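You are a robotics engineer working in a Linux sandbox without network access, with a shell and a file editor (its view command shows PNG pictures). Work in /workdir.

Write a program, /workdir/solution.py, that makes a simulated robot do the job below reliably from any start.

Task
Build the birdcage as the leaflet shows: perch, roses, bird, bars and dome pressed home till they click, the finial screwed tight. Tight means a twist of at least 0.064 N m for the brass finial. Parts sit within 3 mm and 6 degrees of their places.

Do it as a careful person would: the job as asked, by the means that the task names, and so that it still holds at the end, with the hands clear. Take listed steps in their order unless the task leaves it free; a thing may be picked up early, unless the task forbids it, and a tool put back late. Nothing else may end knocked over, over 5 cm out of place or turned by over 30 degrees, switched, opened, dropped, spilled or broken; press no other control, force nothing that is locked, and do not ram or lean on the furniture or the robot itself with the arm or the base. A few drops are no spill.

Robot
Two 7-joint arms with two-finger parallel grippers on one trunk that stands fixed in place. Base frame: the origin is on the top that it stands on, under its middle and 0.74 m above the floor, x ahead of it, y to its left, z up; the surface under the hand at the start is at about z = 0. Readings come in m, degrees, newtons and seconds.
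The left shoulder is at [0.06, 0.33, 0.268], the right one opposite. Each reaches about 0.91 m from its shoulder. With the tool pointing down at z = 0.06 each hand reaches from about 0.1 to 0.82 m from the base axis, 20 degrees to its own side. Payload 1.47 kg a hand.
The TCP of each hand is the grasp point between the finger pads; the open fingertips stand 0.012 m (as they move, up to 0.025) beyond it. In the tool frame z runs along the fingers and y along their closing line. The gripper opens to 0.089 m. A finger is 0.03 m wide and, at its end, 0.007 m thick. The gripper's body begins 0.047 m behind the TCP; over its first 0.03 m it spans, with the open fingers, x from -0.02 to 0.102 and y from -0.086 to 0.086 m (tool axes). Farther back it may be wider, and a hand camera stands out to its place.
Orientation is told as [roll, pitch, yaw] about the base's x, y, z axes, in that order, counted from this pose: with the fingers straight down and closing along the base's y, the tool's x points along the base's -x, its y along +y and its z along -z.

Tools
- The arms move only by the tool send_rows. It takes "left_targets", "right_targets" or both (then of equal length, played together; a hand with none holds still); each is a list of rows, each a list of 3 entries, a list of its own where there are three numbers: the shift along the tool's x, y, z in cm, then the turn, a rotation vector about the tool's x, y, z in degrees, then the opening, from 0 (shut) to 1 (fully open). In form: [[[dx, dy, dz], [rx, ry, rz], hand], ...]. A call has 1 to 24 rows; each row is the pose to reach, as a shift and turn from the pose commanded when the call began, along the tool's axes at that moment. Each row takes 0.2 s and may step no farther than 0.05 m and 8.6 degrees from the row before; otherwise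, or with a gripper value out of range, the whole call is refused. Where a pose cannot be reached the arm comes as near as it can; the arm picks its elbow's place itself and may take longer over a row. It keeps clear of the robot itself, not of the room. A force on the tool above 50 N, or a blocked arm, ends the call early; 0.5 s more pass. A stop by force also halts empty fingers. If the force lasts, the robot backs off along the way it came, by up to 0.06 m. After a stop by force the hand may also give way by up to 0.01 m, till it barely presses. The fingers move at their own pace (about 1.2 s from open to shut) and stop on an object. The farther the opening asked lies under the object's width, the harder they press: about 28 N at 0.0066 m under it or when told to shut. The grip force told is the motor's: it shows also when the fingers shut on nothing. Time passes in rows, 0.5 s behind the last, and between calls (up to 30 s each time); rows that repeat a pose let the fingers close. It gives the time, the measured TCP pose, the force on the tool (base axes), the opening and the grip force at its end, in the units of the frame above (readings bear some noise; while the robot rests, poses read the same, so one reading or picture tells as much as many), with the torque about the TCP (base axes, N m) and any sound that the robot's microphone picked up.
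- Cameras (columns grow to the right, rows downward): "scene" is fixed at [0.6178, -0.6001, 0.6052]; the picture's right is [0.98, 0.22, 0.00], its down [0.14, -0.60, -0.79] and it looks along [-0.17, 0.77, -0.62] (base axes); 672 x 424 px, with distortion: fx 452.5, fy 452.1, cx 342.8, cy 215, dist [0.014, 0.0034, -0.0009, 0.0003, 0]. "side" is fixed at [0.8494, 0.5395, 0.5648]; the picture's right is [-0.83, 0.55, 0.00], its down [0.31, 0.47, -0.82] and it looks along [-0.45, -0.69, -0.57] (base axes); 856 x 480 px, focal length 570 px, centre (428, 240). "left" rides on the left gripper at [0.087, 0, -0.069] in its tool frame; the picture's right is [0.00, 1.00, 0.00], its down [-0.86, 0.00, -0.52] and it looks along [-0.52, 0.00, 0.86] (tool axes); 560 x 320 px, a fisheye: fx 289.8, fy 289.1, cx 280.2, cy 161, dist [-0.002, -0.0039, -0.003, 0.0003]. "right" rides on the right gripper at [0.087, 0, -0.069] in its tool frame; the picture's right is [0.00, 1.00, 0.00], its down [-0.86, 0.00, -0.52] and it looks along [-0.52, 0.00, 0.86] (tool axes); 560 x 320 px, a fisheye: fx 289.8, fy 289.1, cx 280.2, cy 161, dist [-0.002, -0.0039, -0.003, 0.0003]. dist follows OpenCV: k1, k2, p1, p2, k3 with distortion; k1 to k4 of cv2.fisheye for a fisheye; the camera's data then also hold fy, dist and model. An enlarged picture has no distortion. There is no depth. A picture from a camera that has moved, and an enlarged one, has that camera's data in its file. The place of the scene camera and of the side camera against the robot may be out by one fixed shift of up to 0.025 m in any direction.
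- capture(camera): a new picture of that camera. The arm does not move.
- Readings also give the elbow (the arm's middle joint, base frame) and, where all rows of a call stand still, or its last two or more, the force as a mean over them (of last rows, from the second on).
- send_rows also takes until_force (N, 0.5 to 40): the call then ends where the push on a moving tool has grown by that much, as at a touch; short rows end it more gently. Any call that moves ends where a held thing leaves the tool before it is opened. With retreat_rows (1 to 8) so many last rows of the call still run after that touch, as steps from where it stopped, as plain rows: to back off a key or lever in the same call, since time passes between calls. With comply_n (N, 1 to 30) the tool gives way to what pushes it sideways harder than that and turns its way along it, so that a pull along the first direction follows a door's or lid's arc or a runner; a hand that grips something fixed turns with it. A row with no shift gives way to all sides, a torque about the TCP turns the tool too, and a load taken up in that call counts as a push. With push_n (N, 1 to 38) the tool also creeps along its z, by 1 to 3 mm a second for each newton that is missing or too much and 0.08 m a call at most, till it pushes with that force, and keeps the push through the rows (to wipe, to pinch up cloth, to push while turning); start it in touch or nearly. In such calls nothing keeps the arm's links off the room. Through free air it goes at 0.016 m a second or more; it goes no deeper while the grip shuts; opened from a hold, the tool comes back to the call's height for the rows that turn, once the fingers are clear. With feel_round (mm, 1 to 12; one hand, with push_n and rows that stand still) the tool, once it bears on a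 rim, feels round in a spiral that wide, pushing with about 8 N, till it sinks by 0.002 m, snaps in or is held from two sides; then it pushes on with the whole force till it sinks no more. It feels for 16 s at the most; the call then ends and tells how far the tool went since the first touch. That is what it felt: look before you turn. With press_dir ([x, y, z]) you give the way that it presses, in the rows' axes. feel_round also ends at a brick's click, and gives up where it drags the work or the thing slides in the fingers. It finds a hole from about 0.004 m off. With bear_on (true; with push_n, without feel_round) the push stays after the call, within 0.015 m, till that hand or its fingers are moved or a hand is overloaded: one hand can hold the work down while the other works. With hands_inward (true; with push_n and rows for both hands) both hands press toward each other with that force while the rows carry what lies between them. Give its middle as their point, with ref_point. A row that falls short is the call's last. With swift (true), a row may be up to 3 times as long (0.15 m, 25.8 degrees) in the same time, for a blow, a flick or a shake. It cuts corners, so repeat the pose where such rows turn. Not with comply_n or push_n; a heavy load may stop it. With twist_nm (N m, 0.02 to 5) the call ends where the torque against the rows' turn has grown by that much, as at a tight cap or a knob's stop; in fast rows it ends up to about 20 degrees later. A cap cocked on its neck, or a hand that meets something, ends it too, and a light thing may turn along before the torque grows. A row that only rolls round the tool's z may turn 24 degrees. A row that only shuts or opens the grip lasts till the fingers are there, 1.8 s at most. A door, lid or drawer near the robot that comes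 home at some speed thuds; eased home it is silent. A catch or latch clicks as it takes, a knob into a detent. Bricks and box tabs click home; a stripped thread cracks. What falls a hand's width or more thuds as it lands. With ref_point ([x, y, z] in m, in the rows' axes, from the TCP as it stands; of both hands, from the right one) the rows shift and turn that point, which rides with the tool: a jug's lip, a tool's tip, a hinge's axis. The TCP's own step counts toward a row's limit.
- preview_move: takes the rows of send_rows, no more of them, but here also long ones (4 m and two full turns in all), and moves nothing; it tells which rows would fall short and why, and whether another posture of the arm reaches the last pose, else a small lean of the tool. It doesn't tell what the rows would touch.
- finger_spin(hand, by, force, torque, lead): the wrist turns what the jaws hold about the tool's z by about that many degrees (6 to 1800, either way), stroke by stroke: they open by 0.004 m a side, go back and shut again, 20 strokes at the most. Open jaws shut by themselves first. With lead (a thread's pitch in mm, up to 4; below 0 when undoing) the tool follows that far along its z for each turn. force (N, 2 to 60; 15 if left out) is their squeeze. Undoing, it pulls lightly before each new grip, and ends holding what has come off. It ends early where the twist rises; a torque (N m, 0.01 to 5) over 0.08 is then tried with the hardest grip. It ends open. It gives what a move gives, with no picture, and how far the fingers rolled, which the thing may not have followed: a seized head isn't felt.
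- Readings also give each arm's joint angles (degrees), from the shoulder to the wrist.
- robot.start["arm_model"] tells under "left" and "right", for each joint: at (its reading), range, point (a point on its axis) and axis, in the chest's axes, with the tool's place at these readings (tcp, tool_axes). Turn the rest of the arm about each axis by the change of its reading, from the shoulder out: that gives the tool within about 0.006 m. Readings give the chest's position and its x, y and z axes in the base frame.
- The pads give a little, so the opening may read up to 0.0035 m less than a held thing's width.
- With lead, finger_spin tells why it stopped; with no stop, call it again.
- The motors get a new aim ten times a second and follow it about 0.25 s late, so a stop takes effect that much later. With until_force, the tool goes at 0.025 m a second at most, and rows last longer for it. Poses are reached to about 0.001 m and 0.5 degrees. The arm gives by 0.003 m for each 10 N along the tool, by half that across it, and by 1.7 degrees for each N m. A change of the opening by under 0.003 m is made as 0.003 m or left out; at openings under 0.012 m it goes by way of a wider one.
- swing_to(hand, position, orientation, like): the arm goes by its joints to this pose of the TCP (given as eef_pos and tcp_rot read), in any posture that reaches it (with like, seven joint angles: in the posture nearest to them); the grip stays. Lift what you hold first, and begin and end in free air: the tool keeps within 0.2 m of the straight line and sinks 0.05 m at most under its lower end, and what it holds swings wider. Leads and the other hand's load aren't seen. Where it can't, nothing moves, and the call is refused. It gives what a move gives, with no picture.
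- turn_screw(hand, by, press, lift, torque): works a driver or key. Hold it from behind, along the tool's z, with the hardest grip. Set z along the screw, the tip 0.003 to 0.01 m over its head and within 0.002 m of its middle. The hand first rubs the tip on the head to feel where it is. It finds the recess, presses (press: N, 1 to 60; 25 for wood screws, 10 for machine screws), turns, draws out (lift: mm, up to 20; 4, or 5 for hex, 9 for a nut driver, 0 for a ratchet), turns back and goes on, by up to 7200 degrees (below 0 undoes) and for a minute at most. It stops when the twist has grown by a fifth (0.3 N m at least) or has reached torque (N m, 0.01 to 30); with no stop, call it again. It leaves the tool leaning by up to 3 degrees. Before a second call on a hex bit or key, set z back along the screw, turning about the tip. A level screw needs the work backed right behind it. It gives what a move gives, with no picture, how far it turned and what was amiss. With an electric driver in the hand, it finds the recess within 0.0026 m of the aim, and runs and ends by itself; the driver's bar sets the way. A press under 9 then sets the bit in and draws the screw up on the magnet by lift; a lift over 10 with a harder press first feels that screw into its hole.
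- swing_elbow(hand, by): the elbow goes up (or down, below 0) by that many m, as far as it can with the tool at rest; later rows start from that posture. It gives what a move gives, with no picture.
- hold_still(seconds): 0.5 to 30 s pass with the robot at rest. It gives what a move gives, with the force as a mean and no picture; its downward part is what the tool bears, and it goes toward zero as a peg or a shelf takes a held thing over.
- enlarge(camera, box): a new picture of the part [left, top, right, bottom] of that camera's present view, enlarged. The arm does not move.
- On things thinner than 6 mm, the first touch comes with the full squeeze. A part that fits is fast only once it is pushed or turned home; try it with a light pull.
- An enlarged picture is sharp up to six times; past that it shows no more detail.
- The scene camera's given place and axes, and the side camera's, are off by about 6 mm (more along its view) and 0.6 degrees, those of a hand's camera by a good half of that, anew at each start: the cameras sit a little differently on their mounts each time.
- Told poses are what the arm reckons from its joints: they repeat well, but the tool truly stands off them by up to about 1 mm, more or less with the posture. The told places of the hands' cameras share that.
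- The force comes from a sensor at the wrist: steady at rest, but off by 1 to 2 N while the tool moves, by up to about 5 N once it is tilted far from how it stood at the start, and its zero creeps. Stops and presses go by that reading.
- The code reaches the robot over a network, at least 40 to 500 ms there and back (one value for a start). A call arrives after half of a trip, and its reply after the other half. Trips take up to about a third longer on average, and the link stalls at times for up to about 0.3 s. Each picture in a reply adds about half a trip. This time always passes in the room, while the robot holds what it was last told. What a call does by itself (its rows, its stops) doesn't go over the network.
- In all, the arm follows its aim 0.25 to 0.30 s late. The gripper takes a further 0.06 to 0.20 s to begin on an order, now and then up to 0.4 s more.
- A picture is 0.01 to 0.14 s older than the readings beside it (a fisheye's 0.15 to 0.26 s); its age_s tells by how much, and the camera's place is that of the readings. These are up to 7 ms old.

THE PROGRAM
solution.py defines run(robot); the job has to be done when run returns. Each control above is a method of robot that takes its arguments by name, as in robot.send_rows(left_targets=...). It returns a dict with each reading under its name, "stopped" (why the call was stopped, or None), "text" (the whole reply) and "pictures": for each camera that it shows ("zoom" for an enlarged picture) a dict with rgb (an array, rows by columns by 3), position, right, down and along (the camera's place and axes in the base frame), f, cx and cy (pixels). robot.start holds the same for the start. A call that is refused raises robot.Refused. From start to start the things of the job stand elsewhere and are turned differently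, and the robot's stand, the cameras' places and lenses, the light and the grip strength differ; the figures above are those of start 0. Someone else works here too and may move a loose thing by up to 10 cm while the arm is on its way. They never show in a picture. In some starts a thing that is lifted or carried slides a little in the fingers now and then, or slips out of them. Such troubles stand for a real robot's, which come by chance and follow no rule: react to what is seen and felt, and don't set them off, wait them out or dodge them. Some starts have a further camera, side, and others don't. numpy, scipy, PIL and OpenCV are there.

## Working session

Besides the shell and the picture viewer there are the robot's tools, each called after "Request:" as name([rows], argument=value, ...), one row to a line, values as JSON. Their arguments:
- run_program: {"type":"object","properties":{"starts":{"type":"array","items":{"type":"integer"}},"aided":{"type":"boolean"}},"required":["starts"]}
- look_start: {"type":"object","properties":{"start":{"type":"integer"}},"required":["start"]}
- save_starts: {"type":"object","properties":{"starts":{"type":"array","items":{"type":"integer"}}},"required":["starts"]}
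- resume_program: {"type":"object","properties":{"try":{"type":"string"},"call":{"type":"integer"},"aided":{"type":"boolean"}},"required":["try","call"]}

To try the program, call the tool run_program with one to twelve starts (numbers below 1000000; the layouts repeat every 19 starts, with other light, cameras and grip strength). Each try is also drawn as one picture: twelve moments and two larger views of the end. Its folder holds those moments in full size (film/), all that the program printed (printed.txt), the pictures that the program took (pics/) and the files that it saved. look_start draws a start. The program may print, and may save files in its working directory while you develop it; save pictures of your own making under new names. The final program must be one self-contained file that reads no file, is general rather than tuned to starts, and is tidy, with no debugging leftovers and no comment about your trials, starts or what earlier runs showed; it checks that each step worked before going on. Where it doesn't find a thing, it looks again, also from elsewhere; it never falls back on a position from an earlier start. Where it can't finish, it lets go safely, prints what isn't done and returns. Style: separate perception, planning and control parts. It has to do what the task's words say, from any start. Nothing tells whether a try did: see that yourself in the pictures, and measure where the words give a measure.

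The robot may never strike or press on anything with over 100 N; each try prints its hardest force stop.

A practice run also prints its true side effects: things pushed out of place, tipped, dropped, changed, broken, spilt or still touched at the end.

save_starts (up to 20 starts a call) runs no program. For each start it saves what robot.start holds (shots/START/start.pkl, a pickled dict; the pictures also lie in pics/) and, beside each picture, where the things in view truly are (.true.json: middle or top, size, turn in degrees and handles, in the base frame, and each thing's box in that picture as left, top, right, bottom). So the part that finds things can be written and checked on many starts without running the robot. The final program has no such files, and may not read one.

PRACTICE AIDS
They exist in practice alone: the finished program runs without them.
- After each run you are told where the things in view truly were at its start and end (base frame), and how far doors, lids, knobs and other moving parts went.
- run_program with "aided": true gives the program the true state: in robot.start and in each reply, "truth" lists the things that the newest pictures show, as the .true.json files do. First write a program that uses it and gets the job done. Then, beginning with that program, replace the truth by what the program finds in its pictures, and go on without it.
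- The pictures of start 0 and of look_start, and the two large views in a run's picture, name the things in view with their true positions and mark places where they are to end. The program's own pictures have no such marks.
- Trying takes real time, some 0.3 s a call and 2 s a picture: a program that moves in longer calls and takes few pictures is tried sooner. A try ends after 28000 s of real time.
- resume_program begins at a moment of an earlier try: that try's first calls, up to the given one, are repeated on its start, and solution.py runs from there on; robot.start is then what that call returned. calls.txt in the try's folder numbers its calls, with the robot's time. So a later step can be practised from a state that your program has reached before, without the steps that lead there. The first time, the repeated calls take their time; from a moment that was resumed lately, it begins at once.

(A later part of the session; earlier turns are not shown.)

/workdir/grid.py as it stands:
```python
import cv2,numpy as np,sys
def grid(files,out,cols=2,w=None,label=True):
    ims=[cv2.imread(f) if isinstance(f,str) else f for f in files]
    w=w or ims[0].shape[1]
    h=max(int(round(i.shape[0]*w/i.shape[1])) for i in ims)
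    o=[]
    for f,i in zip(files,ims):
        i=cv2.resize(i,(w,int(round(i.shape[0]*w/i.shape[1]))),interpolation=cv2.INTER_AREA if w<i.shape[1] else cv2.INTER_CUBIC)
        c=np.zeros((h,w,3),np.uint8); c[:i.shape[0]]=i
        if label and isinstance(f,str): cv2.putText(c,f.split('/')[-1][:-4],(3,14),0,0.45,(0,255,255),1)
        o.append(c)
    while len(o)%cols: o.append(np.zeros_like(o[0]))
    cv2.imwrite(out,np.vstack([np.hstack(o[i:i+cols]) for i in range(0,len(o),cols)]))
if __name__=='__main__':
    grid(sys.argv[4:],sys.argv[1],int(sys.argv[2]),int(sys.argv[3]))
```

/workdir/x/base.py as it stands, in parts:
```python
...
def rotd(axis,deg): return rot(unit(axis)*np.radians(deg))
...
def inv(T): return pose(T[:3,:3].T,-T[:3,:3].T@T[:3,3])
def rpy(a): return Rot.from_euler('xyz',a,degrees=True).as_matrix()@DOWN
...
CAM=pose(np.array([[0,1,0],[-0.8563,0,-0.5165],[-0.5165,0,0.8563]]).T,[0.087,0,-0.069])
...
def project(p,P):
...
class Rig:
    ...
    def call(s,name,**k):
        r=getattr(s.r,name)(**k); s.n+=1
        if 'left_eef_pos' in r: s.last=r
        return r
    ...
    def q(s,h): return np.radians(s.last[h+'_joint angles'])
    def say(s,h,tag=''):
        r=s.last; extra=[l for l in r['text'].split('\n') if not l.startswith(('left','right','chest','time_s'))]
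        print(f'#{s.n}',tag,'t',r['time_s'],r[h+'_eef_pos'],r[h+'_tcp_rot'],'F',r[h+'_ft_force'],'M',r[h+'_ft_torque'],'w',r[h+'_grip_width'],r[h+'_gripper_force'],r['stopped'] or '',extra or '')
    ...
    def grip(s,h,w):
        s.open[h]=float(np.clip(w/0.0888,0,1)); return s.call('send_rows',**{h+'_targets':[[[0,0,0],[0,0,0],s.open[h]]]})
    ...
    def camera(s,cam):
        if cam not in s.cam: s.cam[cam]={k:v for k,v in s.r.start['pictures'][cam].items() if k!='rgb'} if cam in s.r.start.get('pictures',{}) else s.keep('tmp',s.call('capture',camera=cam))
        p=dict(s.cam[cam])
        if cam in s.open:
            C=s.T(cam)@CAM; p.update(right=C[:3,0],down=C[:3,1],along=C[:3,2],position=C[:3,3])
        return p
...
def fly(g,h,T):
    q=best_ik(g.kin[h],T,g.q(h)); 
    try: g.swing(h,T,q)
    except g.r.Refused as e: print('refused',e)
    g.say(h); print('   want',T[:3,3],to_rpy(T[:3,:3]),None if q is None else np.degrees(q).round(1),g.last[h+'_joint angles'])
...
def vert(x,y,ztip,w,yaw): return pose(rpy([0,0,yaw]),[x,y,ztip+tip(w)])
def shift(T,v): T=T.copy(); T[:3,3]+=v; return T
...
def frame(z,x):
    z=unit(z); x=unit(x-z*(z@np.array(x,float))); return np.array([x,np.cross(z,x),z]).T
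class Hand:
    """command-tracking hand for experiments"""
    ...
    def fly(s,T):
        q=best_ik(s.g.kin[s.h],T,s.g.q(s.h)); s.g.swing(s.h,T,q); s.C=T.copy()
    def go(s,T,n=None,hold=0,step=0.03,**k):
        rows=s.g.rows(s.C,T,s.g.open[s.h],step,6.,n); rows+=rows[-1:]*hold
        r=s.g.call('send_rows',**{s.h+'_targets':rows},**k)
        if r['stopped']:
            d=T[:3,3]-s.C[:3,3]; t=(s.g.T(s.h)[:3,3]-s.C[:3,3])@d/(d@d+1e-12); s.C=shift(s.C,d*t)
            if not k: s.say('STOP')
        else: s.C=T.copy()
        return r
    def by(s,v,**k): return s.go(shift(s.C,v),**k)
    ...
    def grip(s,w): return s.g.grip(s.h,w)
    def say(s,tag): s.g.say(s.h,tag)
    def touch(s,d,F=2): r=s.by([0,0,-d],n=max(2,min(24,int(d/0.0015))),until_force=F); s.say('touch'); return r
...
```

```bash
mkdir -p /workdir/src /workdir/dev; cd /workdir; cat > src/a_geometry.py <<'EOF'
"""Builds the birdcage: perch, roses, bird, bars, ring, dome and finial, in the leaflet's order.

The file has six parts: geometry, the shapes of the parts, perception, planning, control and the job.
Lengths are in metres and angles in degrees, except in the shapes, which are given in millimetres.
"""
import itertools
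from dataclasses import dataclass, field, replace

import cv2
import numpy as np
from scipy.spatial import cKDTree
from scipy.spatial.transform import Rotation

# ======================================================================================================
# Geometry: a pose is a 4 x 4 matrix
# ======================================================================================================

MM = 0.001
X, Y, Z = np.eye(3)
ORIGIN = np.zeros(3)
FINGERS_DOWN = np.diag([-1.0, 1.0, -1.0])


def unit(vector):
    vector = np.asarray(vector, float)
    return vector / np.linalg.norm(vector)


def turn(axis, angle):
    return cv2.Rodrigues(unit(axis) * np.radians(angle))[0]


def turn_vector(rotation):
    return Rotation.from_matrix(rotation).as_rotvec()


def heading(angle):
    return turn(Z, angle)[:, 0]


def bearing(vector):
    return np.degrees(np.arctan2(vector[1], vector[0]))


def angle_between(a, b):
    return np.degrees(np.arccos(np.clip(unit(a) @ unit(b), -1, 1)))


def axes(z, x):
    """The rotation with this z axis whose x axis lies nearest to x."""
    z = unit(z)
    x = unit(x - z * (z @ x))
    return np.column_stack([x, np.cross(z, x), z])


def pose(rotation=np.eye(3), position=ORIGIN):
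    result = np.eye(4)
    result[:3, :3], result[:3, 3] = rotation, position
    return result


def inverse(frame):
    return pose(frame[:3, :3].T, -frame[:3, :3].T @ frame[:3, 3])


def carry(frame, points):
    return np.asarray(points) @ frame[:3, :3].T + frame[:3, 3]


def shifted(frame, shift):
    return pose(frame[:3, :3], frame[:3, 3] + shift)


def twisted(frame, twist, pivot):
    """The frame shifted by twist[:3] and turned about the pivot by the rotation vector twist[3:]."""
    rotation = cv2.Rodrigues(np.asarray(twist[3:], float))[0]
    return pose(rotation, pivot - rotation @ pivot + twist[:3]) @ frame


def twist_to(start, end):
    """The shift and the rotation vector, about the start's origin, that lead from one pose to another."""
    return np.r_[end[:3, 3] - start[:3, 3], turn_vector(end[:3, :3] @ start[:3, :3].T)]


def between(start, end, share):
    return twisted(start, twist_to(start, end) * share, start[:3, 3])


def fingers_down(position, yaw):
    return pose(turn(Z, yaw) @ FINGERS_DOWN, position)
EOF
cat > dev/collect.py <<'EOF'
print=_print
class Rec:
    def __init__(s,g): s.g=g; s.items=[]; s.n=0
    def save(s,tag,cam,r):
        p=dict(next(iter(r['pictures'].values()))); st={k:v for k,v in s.g.last.items() if k not in('pictures','text','arm_model','truth')}
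        cv2.imwrite(f'{tag}.png',p.pop('rgb')[:,:,::-1]); s.items.append((tag,p,st,r.get('truth'),cam)); pickle.dump(s.items,open('rec.pkl','wb'))
    def wide(s,h,tag): s.save(tag,h,s.g.call('capture',camera=h))
    def zoom(s,h,P,size,tag,aspect=1):
        p=s.g.camera(h); u=project(p,P)[0]; a=max(size/np.linalg.norm(P-p['position'])*p['f']/2,46.7); a=min(a,159)
        u=np.clip(u,[a*aspect,a],[560-a*aspect,320-a])
        s.save(tag,h,s.g.call('enlarge',camera=h,box=[float(u[0]-a*aspect),float(u[1]-a),float(u[0]+a*aspect),float(u[1]+a)]))
def cam_pose(target,dist,along,up):
    """tool pose; camera looks along `along`, the fingers lie toward `up` in the picture"""
    al=unit(along); dn=unit(np.array(up,float)-al*(al@np.array(up,float))); r=np.cross(dn,al)
    return pose(np.array([r,dn,al]).T,np.array(target)-dist*al)@inv(CAM)
def run(robot):
    g=Rig(robot); H={h:Hand(g,h) for h in('left','right')}; rec=Rec(g); S={'left':1,'right':-1}
    tr=robot.start['truth']; P=np.array([t for t in tr if 'plinth' in t['name']][0]['centre']); dy=P[1]
    def park(h): H[h].fly(pose(rpy([0,0,90*S[h]]),[0.42,0.40*S[h],0.30]))
    def find(n): return [t for t in tr if n in t['name']]
    park('left')
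    for h in('right','left'):
        s=S[h]
        for i,y in enumerate((0.3,0.1)):
            H[h].fly(cam_pose([0.43,y*s,0],0.36,[0,0,-1],[-1,0,0])); rec.wide(h,f'sv_{h}{i}')
        for i,yaw in enumerate((60,150,240)):
            H[h].fly(pose(rpy([0,0,yaw*s]),[P[0],P[1],0.17])); rec.zoom(h,P+[0,0,0.008],0.14,f'cal_{h}{i}')
        for t in find('perch')+find('bird')+find('rose')+find('finial')+find('dome')+find('ring')+[b for b in find('bar') if abs(abs(b['centre'][1]-dy)-0.17)<0.01]:
            c=np.array(t['centre']); n=t['name'].split()[-1]
            if (c[1]-dy)*s<0 or (c[1]==dy and s<0): continue
            k=sum(n in x[0] for x in rec.items)
            for j,yaw in enumerate((90,180) if n in('perch','bluebird','rose') else (150,)):
                H[h].fly(pose(rpy([0,0,yaw*s]),[c[0],c[1],0.2 if n=='bar' else 0.17])); rec.zoom(h,c,{'dome':0.13,'ring':0.14,'bar':0.11}.get(n,0.075),f'{n}{k+j}')
        park(h)
EOF
cat x/base.py dev/collect.py > solution.py
```

```text
(no output)
```

Request:
run_program(starts=[1,3,5,9,11,13,16,25], aided=true)

```text
start 1: the program ran to its end; ended at 73 s after 49 calls; force stops 0; side effects: none; picture: runs/011_start1/film.png
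truly, at the start (base frame, m): green cage ring middle [0.475, -0.205, 0.024], turned 90.0 degrees; turned perch middle [0.444, -0.12, 0.019], turned -160.0 degrees; china bluebird middle [0.61, -0.075, 0.01], turned 97.0 degrees; mauve paper rose middle [0.478, -0.004, 0.022], turned -131.0 degrees; mauve paper rose middle [0.539, 0.012, 0.022], turned -63.0 degrees; cage bar middle [0.345, -0.125, 0.076], turned 90.0 degrees; cage bar middle [0.345, -0.17, 0.076], turned 90.0 degrees; cage bar middle [0.345, -0.215, 0.076], turned 90.0 degrees; cage bar middle [0.345, -0.26, 0.076], turned 90.0 degrees; cage bar middle [0.345, 0.125, 0.076], turned 90.0 degrees; cage bar middle [0.345, 0.17, 0.076], turned 90.0 degrees; cage bar middle [0.345, 0.215, 0.076], turned 90.0 degrees; cage bar middle [0.345, 0.26, 0.076], turned 90.0 degrees; wire dome middle [0.445, 0.162, 0.05], turned 3.0 degrees; brass finial middle [0.446, 0.342, 0.014], turned 35.0 degrees; green cage plinth middle [0.38, 0.0, 0.02], turned 90.0 degrees
truly, at the end (base frame, m): green cage ring middle [0.475, -0.205, 0.024], turned 90.0 degrees; turned perch middle [0.444, -0.12, 0.019], turned -160.0 degrees; china bluebird middle [0.61, -0.075, 0.01], turned 97.0 degrees; mauve paper rose middle [0.478, -0.004, 0.022], turned -131.0 degrees; mauve paper rose middle [0.539, 0.012, 0.022], turned -63.0 degrees; cage bar middle [0.345, -0.125, 0.076], turned 90.0 degrees; cage bar middle [0.345, -0.17, 0.076], turned 90.0 degrees; cage bar middle [0.345, -0.215, 0.076], turned 90.0 degrees; cage bar middle [0.345, -0.26, 0.076], turned 90.0 degrees; cage bar middle [0.345, 0.125, 0.076], turned 90.0 degrees; cage bar middle [0.345, 0.17, 0.076], turned 90.0 degrees; cage bar middle [0.345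, 0.215, 0.076], turned 90.0 degrees; cage bar middle [0.345, 0.26, 0.076], turned 90.0 degrees; wire dome middle [0.445, 0.162, 0.05], turned 3.0 degrees; brass finial middle [0.446, 0.342, 0.014], turned 35.0 degrees

start 3: the program ran to its end; ended at 99 s after 49 calls; force stops 0; side effects: none; picture: runs/011_start3/film.png
truly, at the start (base frame, m): green cage ring middle [0.475, -0.205, 0.024], turned 90.0 degrees; turned perch middle [0.475, -0.08, 0.019], turned -11.0 degrees; china bluebird middle [0.293, 0.053, 0.021], turned 93.0 degrees; mauve paper rose middle [0.549, 0.083, 0.022], turned 100.0 degrees; mauve paper rose middle [0.298, 0.171, 0.022], turned -153.0 degrees; cage bar middle [0.345, -0.125, 0.076], turned 90.0 degrees; cage bar middle [0.345, -0.17, 0.076], turned 90.0 degrees; cage bar middle [0.345, -0.215, 0.076], turned 90.0 degrees; cage bar middle [0.345, -0.26, 0.076], turned 90.0 degrees; cage bar middle [0.345, 0.125, 0.076], turned 90.0 degrees; cage bar middle [0.345, 0.17, 0.076], turned 90.0 degrees; cage bar middle [0.345, 0.215, 0.076], turned 90.0 degrees; cage bar middle [0.345, 0.26, 0.076], turned 90.0 degrees; wire dome middle [0.46, 0.205, 0.05], turned 90.0 degrees; brass finial middle [0.513, 0.354, 0.014], turned -92.0 degrees; green cage plinth middle [0.38, 0.0, 0.02], turned 90.0 degrees
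truly, at the end (base frame, m): green cage ring middle [0.475, -0.205, 0.024], turned 90.0 degrees; turned perch middle [0.475, -0.08, 0.019], turned -11.0 degrees; china bluebird middle [0.293, 0.053, 0.021], turned 93.0 degrees; mauve paper rose middle [0.549, 0.083, 0.022], turned 100.0 degrees; mauve paper rose middle [0.298, 0.171, 0.022], turned -153.0 degrees; cage bar middle [0.345, -0.125, 0.076], turned 90.0 degrees; cage bar middle [0.345, -0.17, 0.076], turned 90.0 degrees; cage bar middle [0.345, -0.215, 0.076], turned 90.0 degrees; cage bar middle [0.345, -0.26, 0.076], turned 90.0 degrees; cage bar middle [0.345, 0.125, 0.076], turned 90.0 degrees; cage bar middle [0.345, 0.17, 0.076], turned 90.0 degrees; cage bar middle [0.345, 0.215, 0.076], turned 90.0 degrees; cage bar middle [0.345, 0.26, 0.076], turned 90.0 degrees; wire dome middle [0.46, 0.205, 0.05], turned 90.0 degrees; brass finial middle [0.513, 0.354, 0.014], turned -92.0 degrees

start 5: the program ran to its end; ended at 85 s after 49 calls; force stops 0; side effects: none; picture: runs/011_start5/film.png
truly, at the start (base frame, m): green cage ring middle [0.475, -0.205, 0.024], turned 90.0 degrees; turned perch middle [0.432, -0.106, 0.019], turned -121.0 degrees; china bluebird middle [0.486, -0.117, 0.021], turned -8.0 degrees; mauve paper rose middle [0.554, 0.05, 0.022], turned -31.0 degrees; mauve paper rose middle [0.388, 0.107, 0.022], turned 164.0 degrees; cage bar middle [0.345, -0.125, 0.076], turned 90.0 degrees; cage bar middle [0.345, -0.17, 0.076], turned 90.0 degrees; cage bar middle [0.345, -0.215, 0.076], turned 90.0 degrees; cage bar middle [0.345, -0.26, 0.076], turned 90.0 degrees; cage bar middle [0.345, 0.125, 0.076], turned 90.0 degrees; cage bar middle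 [0.345, 0.17, 0.076], turned 90.0 degrees; cage bar middle [0.345, 0.215, 0.076], turned 90.0 degrees; cage bar middle [0.345, 0.26, 0.076], turned 90.0 degrees; wire dome middle [0.486, 0.176, 0.05], turned 162.0 degrees; brass finial middle [0.329, 0.364, 0.009], turned 110.0 degrees; green cage plinth middle [0.38, 0.0, 0.02], turned 90.0 degrees
truly, at the end (base frame, m): green cage ring middle [0.475, -0.205, 0.024], turned 90.0 degrees; turned perch middle [0.432, -0.106, 0.019], turned -121.0 degrees; china bluebird middle [0.486, -0.117, 0.021], turned -8.0 degrees; mauve paper rose middle [0.554, 0.05, 0.022], turned -31.0 degrees; mauve paper rose middle [0.388, 0.107, 0.022], turned 164.0 degrees; cage bar middle [0.345, -0.125, 0.076], turned 90.0 degrees; cage bar middle [0.345, -0.17, 0.076], turned 90.0 degrees; cage bar middle [0.345, -0.215, 0.076], turned 90.0 degrees; cage bar middle [0.345, -0.26, 0.076], turned 90.0 degrees; cage bar middle [0.345, 0.125, 0.076], turned 90.0 degrees; cage bar middle [0.345, 0.17, 0.076], turned 90.0 degrees; cage bar middle [0.345, 0.215, 0.076], turned 90.0 degrees; cage bar middle [0.345, 0.26, 0.076], turned 90.0 degrees; wire dome middle [0.486, 0.176, 0.05], turned 162.0 degrees; brass finial middle [0.329, 0.364, 0.009], turned 110.0 degrees

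start 9: the program ran to its end; ended at 73 s after 49 calls; force stops 0; side effects: none; picture: runs/011_start9/film.png
truly, at the start (base frame, m): green cage ring middle [0.475, -0.205, 0.024], turned 90.0 degrees; turned perch middle [0.557, -0.09, 0.019], turned -147.0 degrees; china bluebird middle [0.487, 0.0, 0.021], turned 56.0 degrees; mauve paper rose middle [0.49, -0.105, 0.022], turned 33.0 degrees; mauve paper rose middle [0.3, 0.211, 0.022], turned -140.0 degrees; cage bar middle [0.345, -0.125, 0.076], turned 90.0 degrees; cage bar middle [0.345, -0.17, 0.076], turned 90.0 degrees; cage bar middle [0.345, -0.215, 0.076], turned 90.0 degrees; cage bar middle [0.345, -0.26, 0.076], turned 90.0 degrees; cage bar middle [0.345, 0.125, 0.076], turned 90.0 degrees; cage bar middle [0.345, 0.17, 0.076], turned 90.0 degrees; cage bar middle [0.345, 0.215, 0.076], turned 90.0 degrees; cage bar middle [0.345, 0.26, 0.076], turned 90.0 degrees; wire dome middle [0.495, 0.207, 0.05], turned -157.0 degrees; brass finial middle [0.263, 0.301, 0.014], turned -122.0 degrees; green cage plinth middle [0.38, 0.0, 0.02], turned 90.0 degrees
truly, at the end (base frame, m): green cage ring middle [0.475, -0.205, 0.024], turned 90.0 degrees; turned perch middle [0.557, -0.09, 0.019], turned -147.0 degrees; china bluebird middle [0.487, 0.0, 0.021], turned 56.0 degrees; mauve paper rose middle [0.49, -0.105, 0.022], turned 33.0 degrees; mauve paper rose middle [0.3, 0.211, 0.022], turned -140.0 degrees; cage bar middle [0.345, -0.125, 0.076], turned 90.0 degrees; cage bar middle [0.345, -0.17, 0.076], turned 90.0 degrees; cage bar middle [0.345, -0.215, 0.076], turned 90.0 degrees; cage bar middle [0.345, -0.26, 0.076], turned 90.0 degrees; cage bar middle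 [0.345, 0.125, 0.076], turned 90.0 degrees; cage bar middle [0.345, 0.17, 0.076], turned 90.0 degrees; cage bar middle [0.345, 0.215, 0.076], turned 90.0 degrees; cage bar middle [0.345, 0.26, 0.076], turned 90.0 degrees; wire dome middle [0.495, 0.207, 0.05], turned -157.0 degrees; brass finial middle [0.263, 0.301, 0.014], turned -122.0 degrees

start 11: the program ran to its end; ended at 72 s after 49 calls; force stops 0; side effects: none; picture: runs/011_start11/film.png
truly, at the start (base frame, m): green cage ring middle [0.475, -0.205, 0.024], turned 90.0 degrees; turned perch middle [0.264, -0.098, 0.008], turned -8.0 degrees; china bluebird middle [0.541, 0.19, 0.021], turned 91.0 degrees; mauve paper rose middle [0.553, 0.056, 0.022], turned -163.0 degrees; mauve paper rose middle [0.385, 0.098, 0.022], turned -106.0 degrees; cage bar middle [0.345, -0.125, 0.076], turned 90.0 degrees; cage bar middle [0.345, -0.17, 0.076], turned 90.0 degrees; cage bar middle [0.345, -0.215, 0.076], turned 90.0 degrees; cage bar middle [0.345, -0.26, 0.076], turned 90.0 degrees; cage bar middle [0.345, 0.125, 0.076], turned 90.0 degrees; cage bar middle [0.345, 0.17, 0.076], turned 90.0 degrees; cage bar middle [0.345, 0.215, 0.076], turned 90.0 degrees; cage bar middle [0.345, 0.26, 0.076], turned 90.0 degrees; wire dome middle [0.46, 0.205, 0.05], turned 90.0 degrees; brass finial middle [0.547, 0.259, 0.025], turned 11.0 degrees; green cage plinth middle [0.38, 0.0, 0.02], turned 90.0 degrees
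truly, at the end (base frame, m): green cage ring middle [0.475, -0.205, 0.024], turned 90.0 degrees; turned perch middle [0.264, -0.098, 0.008], turned -8.0 degrees; china bluebird middle [0.541, 0.19, 0.021], turned 91.0 degrees; mauve paper rose middle [0.553, 0.056, 0.022], turned -163.0 degrees; mauve paper rose middle [0.385, 0.098, 0.022], turned -106.0 degrees; cage bar middle [0.345, -0.125, 0.076], turned 90.0 degrees; cage bar middle [0.345, -0.17, 0.076], turned 90.0 degrees; cage bar middle [0.345, -0.215, 0.076], turned 90.0 degrees; cage bar middle [0.345, -0.26, 0.076], turned 90.0 degrees; cage bar middle [0.345, 0.125, 0.076], turned 90.0 degrees; cage bar middle [0.345, 0.17, 0.076], turned 90.0 degrees; cage bar middle [0.345, 0.215, 0.076], turned 90.0 degrees; cage bar middle [0.345, 0.26, 0.076], turned 90.0 degrees; wire dome middle [0.46, 0.205, 0.05], turned 90.0 degrees; brass finial middle [0.547, 0.259, 0.025], turned 11.0 degrees

start 13: the program ran to its end; ended at 73 s after 49 calls; force stops 0; side effects: none; picture: runs/011_start13/film.png
truly, at the start (base frame, m): green cage ring middle [0.475, -0.205, 0.024], turned 90.0 degrees; turned perch middle [0.409, -0.091, 0.019], turned 162.0 degrees; china bluebird middle [0.547, -0.03, 0.021], turned -13.0 degrees; mauve paper rose middle [0.472, -0.107, 0.022], turned -126.0 degrees; mauve paper rose middle [0.299, 0.181, 0.022], turned -161.0 degrees; cage bar middle [0.345, -0.125, 0.076], turned 90.0 degrees; cage bar middle [0.345, -0.17, 0.076], turned 90.0 degrees; cage bar middle [0.345, -0.215, 0.076], turned 90.0 degrees; cage bar middle [0.345, -0.26, 0.076], turned 90.0 degrees; cage bar middle [0.345, 0.125, 0.076], turned 90.0 degrees; cage bar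 middle [0.345, 0.17, 0.076], turned 90.0 degrees; cage bar middle [0.345, 0.215, 0.076], turned 90.0 degrees; cage bar middle [0.345, 0.26, 0.076], turned 90.0 degrees; wire dome middle [0.43, 0.203, 0.05], turned -62.0 degrees; brass finial middle [0.266, 0.291, 0.014], turned -179.0 degrees; green cage plinth middle [0.38, 0.0, 0.02], turned 90.0 degrees
truly, at the end (base frame, m): green cage ring middle [0.475, -0.205, 0.024], turned 90.0 degrees; turned perch middle [0.409, -0.091, 0.019], turned 162.0 degrees; china bluebird middle [0.547, -0.03, 0.021], turned -13.0 degrees; mauve paper rose middle [0.472, -0.107, 0.022], turned -126.0 degrees; mauve paper rose middle [0.299, 0.181, 0.022], turned -161.0 degrees; cage bar middle [0.345, -0.125, 0.076], turned 90.0 degrees; cage bar middle [0.345, -0.17, 0.076], turned 90.0 degrees; cage bar middle [0.345, -0.215, 0.076], turned 90.0 degrees; cage bar middle [0.345, -0.26, 0.076], turned 90.0 degrees; cage bar middle [0.345, 0.125, 0.076], turned 90.0 degrees; cage bar middle [0.345, 0.17, 0.076], turned 90.0 degrees; cage bar middle [0.345, 0.215, 0.076], turned 90.0 degrees; cage bar middle [0.345, 0.26, 0.076], turned 90.0 degrees; wire dome middle [0.43, 0.203, 0.05], turned -62.0 degrees; brass finial middle [0.266, 0.291, 0.014], turned -179.0 degrees

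start 16: the program crashed; ended at 0 s after 0 calls; force stops 0; side effects: none; picture: runs/011_start16/film.png
truly, at the start (base frame, m): green cage ring middle [0.475, -0.105, 0.024], turned 90.0 degrees; turned perch middle [0.494, -0.006, 0.019], turned -92.0 degrees; china bluebird middle [0.524, 0.044, 0.021], turned 152.0 degrees; mauve paper rose middle [0.559, 0.295, 0.022], turned -168.0 degrees; mauve paper rose middle [0.387, 0.198, 0.022], turned -104.0 degrees; cage bar middle [0.345, -0.025, 0.076], turned 90.0 degrees; cage bar middle [0.345, -0.07, 0.076], turned 90.0 degrees; cage bar middle [0.345, -0.115, 0.076], turned 90.0 degrees; cage bar middle [0.345, -0.16, 0.076], turned 90.0 degrees; cage bar middle [0.345, 0.225, 0.076], turned 90.0 degrees; cage bar middle [0.345, 0.27, 0.076], turned 90.0 degrees; cage bar middle [0.345, 0.315, 0.076], turned 90.0 degrees; cage bar middle [0.345, 0.36, 0.076], turned 90.0 degrees; wire dome middle [0.46, 0.305, 0.05], turned 90.0 degrees; brass finial middle [0.462, 0.476, 0.014], turned -26.0 degrees; pink project board middle [0.43, 0.1, 0.014], turned 90.0 degrees
truly, at the end (base frame, m): green cage ring middle [0.475, -0.105, 0.024], turned 90.0 degrees; turned perch middle [0.494, -0.006, 0.019], turned -92.0 degrees; china bluebird middle [0.524, 0.044, 0.021], turned 152.0 degrees; mauve paper rose middle [0.559, 0.295, 0.022], turned -168.0 degrees; mauve paper rose middle [0.387, 0.198, 0.022], turned -104.0 degrees; cage bar middle [0.345, -0.025, 0.076], turned 90.0 degrees; cage bar middle [0.345, -0.07, 0.076], turned 90.0 degrees; cage bar middle [0.345, -0.115, 0.076], turned 90.0 degrees; cage bar middle [0.345, -0.16, 0.076], turned 90.0 degrees; cage bar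 middle [0.345, 0.225, 0.076], turned 90.0 degrees; cage bar middle [0.345, 0.27, 0.076], turned 90.0 degrees; cage bar middle [0.345, 0.315, 0.076], turned 90.0 degrees; cage bar middle [0.345, 0.36, 0.076], turned 90.0 degrees; wire dome middle [0.46, 0.305, 0.05], turned 90.0 degrees; brass finial middle [0.462, 0.476, 0.014], turned -26.0 degrees; pink project board middle [0.43, 0.1, 0.014], turned 90.0 degrees
Traceback (most recent call last):
  File "solution.py", line 191, in run
    tr=robot.start['truth']; P=np.array([t for t in tr if 'plinth' in t['name']][0]['centre']); dy=P[1]
                                        ~~~~~~~~~~~~~~~~~~~~~~~~~~~~~~~~~~~~~~~~^^^
IndexError: list index out of range

start 25: the program ran to its end; ended at 85 s after 49 calls; force stops 0; side effects: none; picture: runs/011_start25/film.png
truly, at the start (base frame, m): green cage ring middle [0.475, -0.205, 0.024], turned 90.0 degrees; turned perch middle [0.357, 0.088, 0.019], turned -169.0 degrees; china bluebird middle [0.546, -0.008, 0.021], turned -59.0 degrees; mauve paper rose middle [0.525, 0.054, 0.026], turned 90.0 degrees; mauve paper rose middle [0.305, 0.179, 0.022], turned 136.0 degrees; cage bar middle [0.345, -0.125, 0.076], turned 90.0 degrees; cage bar middle [0.345, -0.17, 0.076], turned 90.0 degrees; cage bar middle [0.345, -0.215, 0.076], turned 90.0 degrees; cage bar middle [0.345, -0.26, 0.076], turned 90.0 degrees; cage bar middle [0.345, 0.125, 0.076], turned 90.0 degrees; cage bar middle [0.345, 0.17, 0.076], turned 90.0 degrees; cage bar middle [0.345, 0.215, 0.076], turned 90.0 degrees; cage bar middle [0.345, 0.26, 0.076], turned 90.0 degrees; wire dome middle [0.491, 0.185, 0.05], turned 90.0 degrees; brass finial middle [0.48, 0.314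, 0.025], turned -163.0 degrees; green cage plinth middle [0.38, 0.0, 0.02], turned 90.0 degrees
truly, at the end (base frame, m): green cage ring middle [0.475, -0.205, 0.024], turned 90.0 degrees; turned perch middle [0.357, 0.088, 0.019], turned -169.0 degrees; china bluebird middle [0.546, -0.008, 0.021], turned -59.0 degrees; mauve paper rose middle [0.525, 0.054, 0.026], turned 90.0 degrees; mauve paper rose middle [0.305, 0.179, 0.022], turned 136.0 degrees; cage bar middle [0.345, -0.125, 0.076], turned 90.0 degrees; cage bar middle [0.345, -0.17, 0.076], turned 90.0 degrees; cage bar middle [0.345, -0.215, 0.076], turned 90.0 degrees; cage bar middle [0.345, -0.26, 0.076], turned 90.0 degrees; cage bar middle [0.345, 0.125, 0.076], turned 90.0 degrees; cage bar middle [0.345, 0.17, 0.076], turned 90.0 degrees; cage bar middle [0.345, 0.215, 0.076], turned 90.0 degrees; cage bar middle [0.345, 0.26, 0.076], turned 90.0 degrees; wire dome middle [0.491, 0.185, 0.05], turned 90.0 degrees; brass finial middle [0.48, 0.314, 0.025], turned -163.0 degrees
```

```bash
cd /workdir; for s in 1 3 25; do r=011_start$s; echo $r $(stat -c %y runs/$r/solution.py | cut -c12-19) $(stat -c %y runs/$r/film | cut -c12-19); done; python3 grid.py v/a.png 3 560 runs/011_start{1,3,11}/sv_right0.png runs/011_start{1,3,11}/sv_right1.png runs/011_start{5,9,25}/sv_left1.png runs/011_start{5,9,25}/sv_left0.png
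```

```text
011_start1 00:38:13 00:38:54
011_start3 00:38:11 00:38:57
011_start25 00:38:01 00:38:48
```

View /workdir/v/a.png

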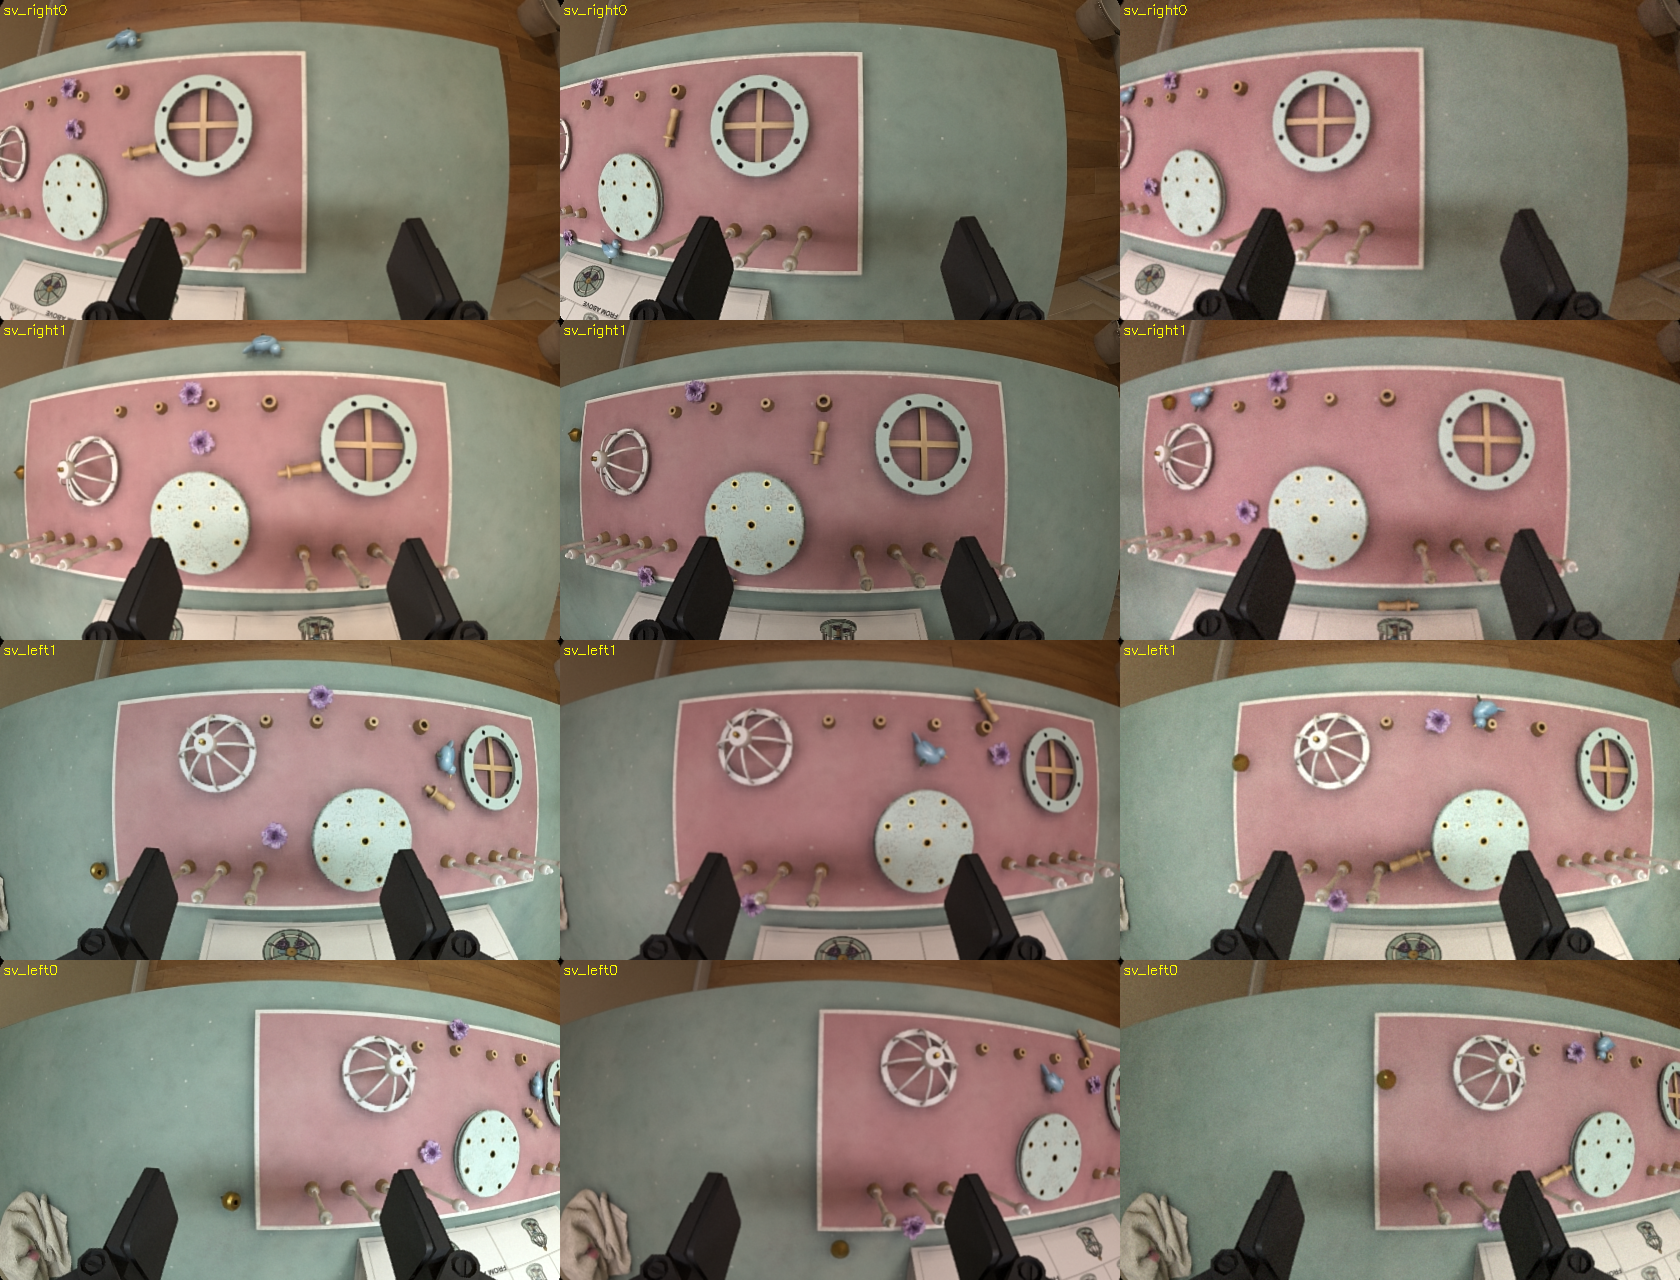

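```bash
cd /workdir; python3 grid.py v/a.png 7 240 runs/011_start{1,3,5,9,11,13,25}/perch0.png runs/011_start{1,3,5,9,11,13,25}/bluebird0.png runs/011_start{1,3,5,9,11,13,25}/bluebird1.png runs/011_start{1,3,5,9,11,13,25}/rose2.png runs/011_start{1,3,5,9,11,13,25}/finial0.png runs/011_start{1,3,5,9,11,13,25}/bar0.png runs/011_start{1,3,5,9,11,13,25}/cal_left1.png
```

```text
(no output)
```

View /workdir/v/a.png

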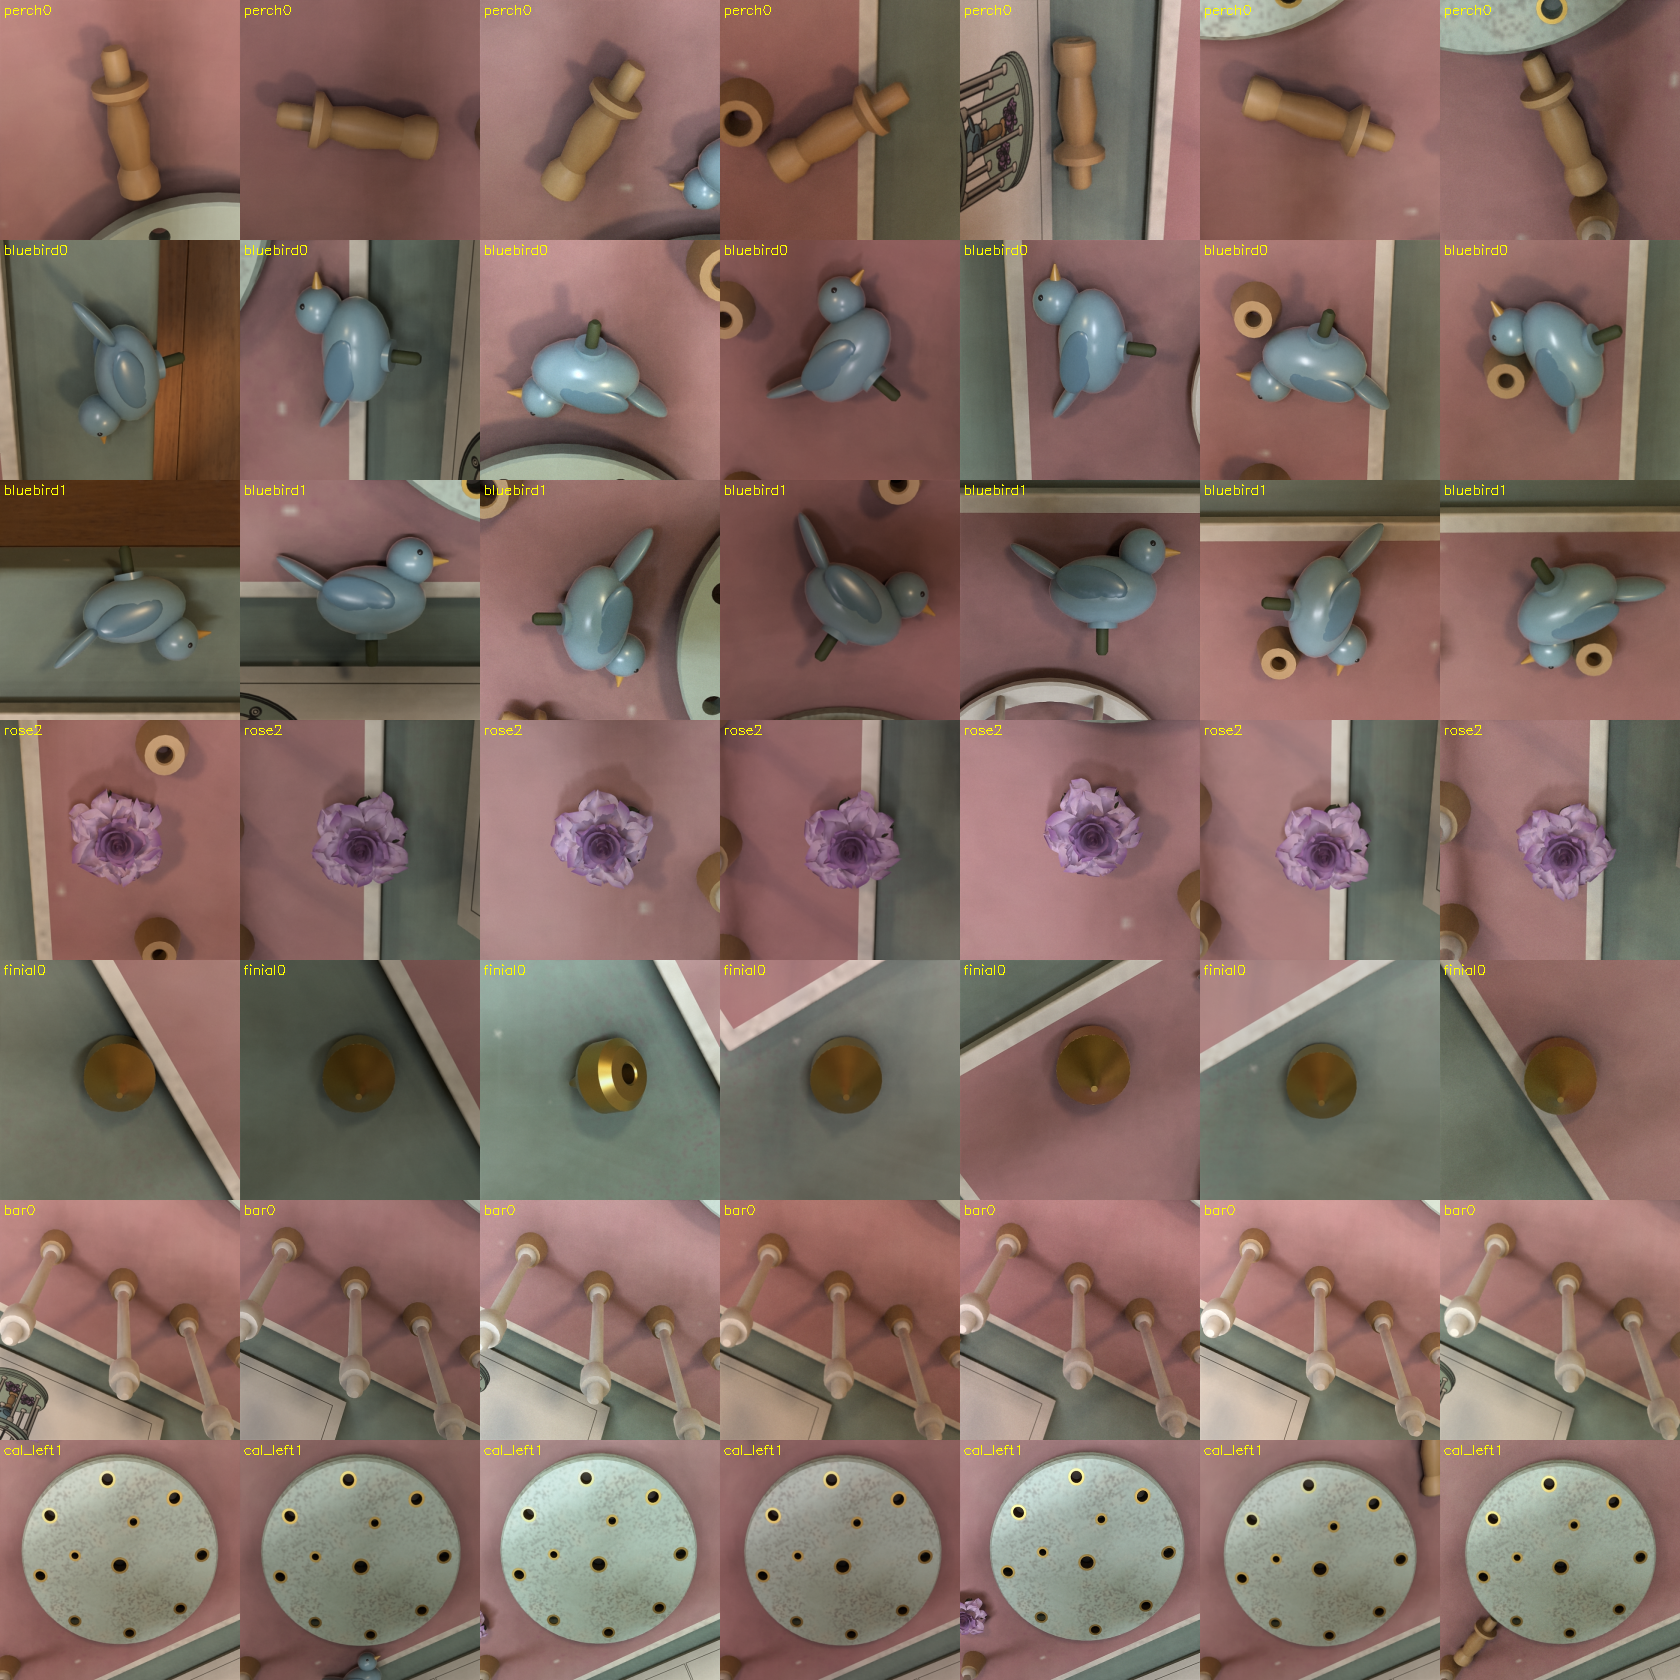

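```bash
cd /workdir; python3 - <<'EOF'
s=open('dev/collect.py').read()
s=s[:s.index('def run(robot)')]
s+='''
def run(robot):
    g=Rig(robot); H={h:Hand(g,h) for h in('left','right')}; rec=Rec(g); S={'left':1,'right':-1}; O={'left':'right','right':'left'}
    tr=robot.start['truth']
    def park(h): H[h].fly(pose(rpy([0,0,90*S[h]]),[0.42,0.40*S[h],0.30]))
    def find(n): return [t for t in tr if n in t['name']]
    park('left')
    for h in('right','left'):
        for i,yaw in enumerate((40,140,240)):
            H[h].fly(pose(rpy([0,0,yaw*S[h]]),[0.38,0,0.17])); rec.zoom(h,np.array([0.38,0,0.028]),0.14,f'cal_{h}{i}')
        park(h)
    def gauge(h,name,depths,size,dist=0.2,tilt=25,lift=0):
        s=S[h]; o=O[h]; G=np.array([0.47,0,0.24]); al=np.array([0,s*np.cos(np.radians(25)),-np.sin(np.radians(25))])
        Rt=rotd(X,-s*tilt)
        for i,yaw in enumerate((40,140,240)):
            R=Rt@rpy([0,0,yaw*s]); H[h].fly(pose(R,G-R[:,2]*np.mean(depths)))
            if i==0: H[o].fly(cam_pose(G,dist,al,Z))
            for j,d in enumerate(depths): rec.zoom(o,g.T(h)[:3,3]+R[:,2]*d,size,f'g_{name}{i}{j}')
        rec.zoom(h,g.T(h)[:3,3]+R[:,2]*depths[-1],size,f'own_{name}'); rec.wide(h,f'ownw_{name}'); H[h].say('gauged')
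        park(o)
    def pick(h,x,y,ztip,w,yaw,wo=None,close=0):
        T=vert(x,y,ztip,w,yaw); H[h].grip(wo or w+0.014); H[h].fly(shift(T,[0,0,max(0.06,0.2-T[2,3])])); H[h].go(T); H[h].grip(close); H[h].say('grip'); H[h].by([0,0,0.2]); return T
    def back(h,T,w):
        H[h].fly(shift(T,[0,0,0.2])); H[h].go(shift(T,[0,0,0.012])); H[h].touch(0.016); H[h].grip(w); H[h].by([0,0,0.15])
    if find('perch')[0]['tilt']==0:
        T=pick('right',0.525,-0.085,0.048,0.014,-90); gauge('right','perch',[0.035],0.065); back('right',T,0.03)
        T=pick('right',0.345,-0.26,0.112,0.012,-90); gauge('right','bar',[0.015,0.125],0.055,0.22); back('right',T,0.026)
        T=pick('right',0.555,-0.017,0.0235,0.03,-150); gauge('right','rose',[0.025],0.055); back('right',T,0.046)
    elif find('bird')[0]['tilt']==0:
        c=find('bird')[0]['centre']
        T=pick('right',0.525,-0.015,0.034,0.022,-90); gauge('right','bird',[0.025],0.07); back('right',T,0.04)
        h='right'; A=H[h]; A.grip(0); log=[]
        for x,y,yaw in ((0.46,0.03,-150),(0.42,-0.31,-90),(0.56,-0.05,-60)):
            T=vert(x,y,0.016,0,yaw); A.fly(shift(T,[0,0,0.15])); A.go(T); F0=np.r_[g.last[h+'_ft_force'],g.last[h+'_ft_torque']]
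            for d in (0.008,0.011,0.014):
                A.go(shift(T,[0,0,-d]),n=3,hold=1); A.say('press'); log.append((A.C,g.T(h),g.q(h),np.r_[g.last[h+'_ft_force'],g.last[h+'_ft_torque']]-F0))
            A.go(shift(T,[0,0,0.15]))
        pickle.dump((log,robot.start['arm_model']),open('press.pkl','wb'))
    else:
        c=find('dome')[0]['centre']
        T=pick('left',c[0],c[1],0.071,0.022,90); gauge('left','dome',[0.02,0.06],0.11,0.24); back('left',T,0.04)
        c=find('finial')[0]['centre']
        T=pick('left',c[0],c[1],c[2]-0.0135+0.006,0.024,90); gauge('left','finial',[0.015],0.055); back('left',T,0.04); park('left')
        T=pick('right',0.475,-0.205,0.021,0.07,-90,wo=0.058,close=0.0888); gauge('right','ring',[0.02],0.14,0.26,tilt=10); g.zoom('scene',g.T('right')[:3,3],0.2,'ringhold')
        back('right',T,0.058)
'''
open('dev/collect2.py','w').write(s)
EOF
cat x/base.py dev/collect2.py > solution.py
```

```text
(no output)
```

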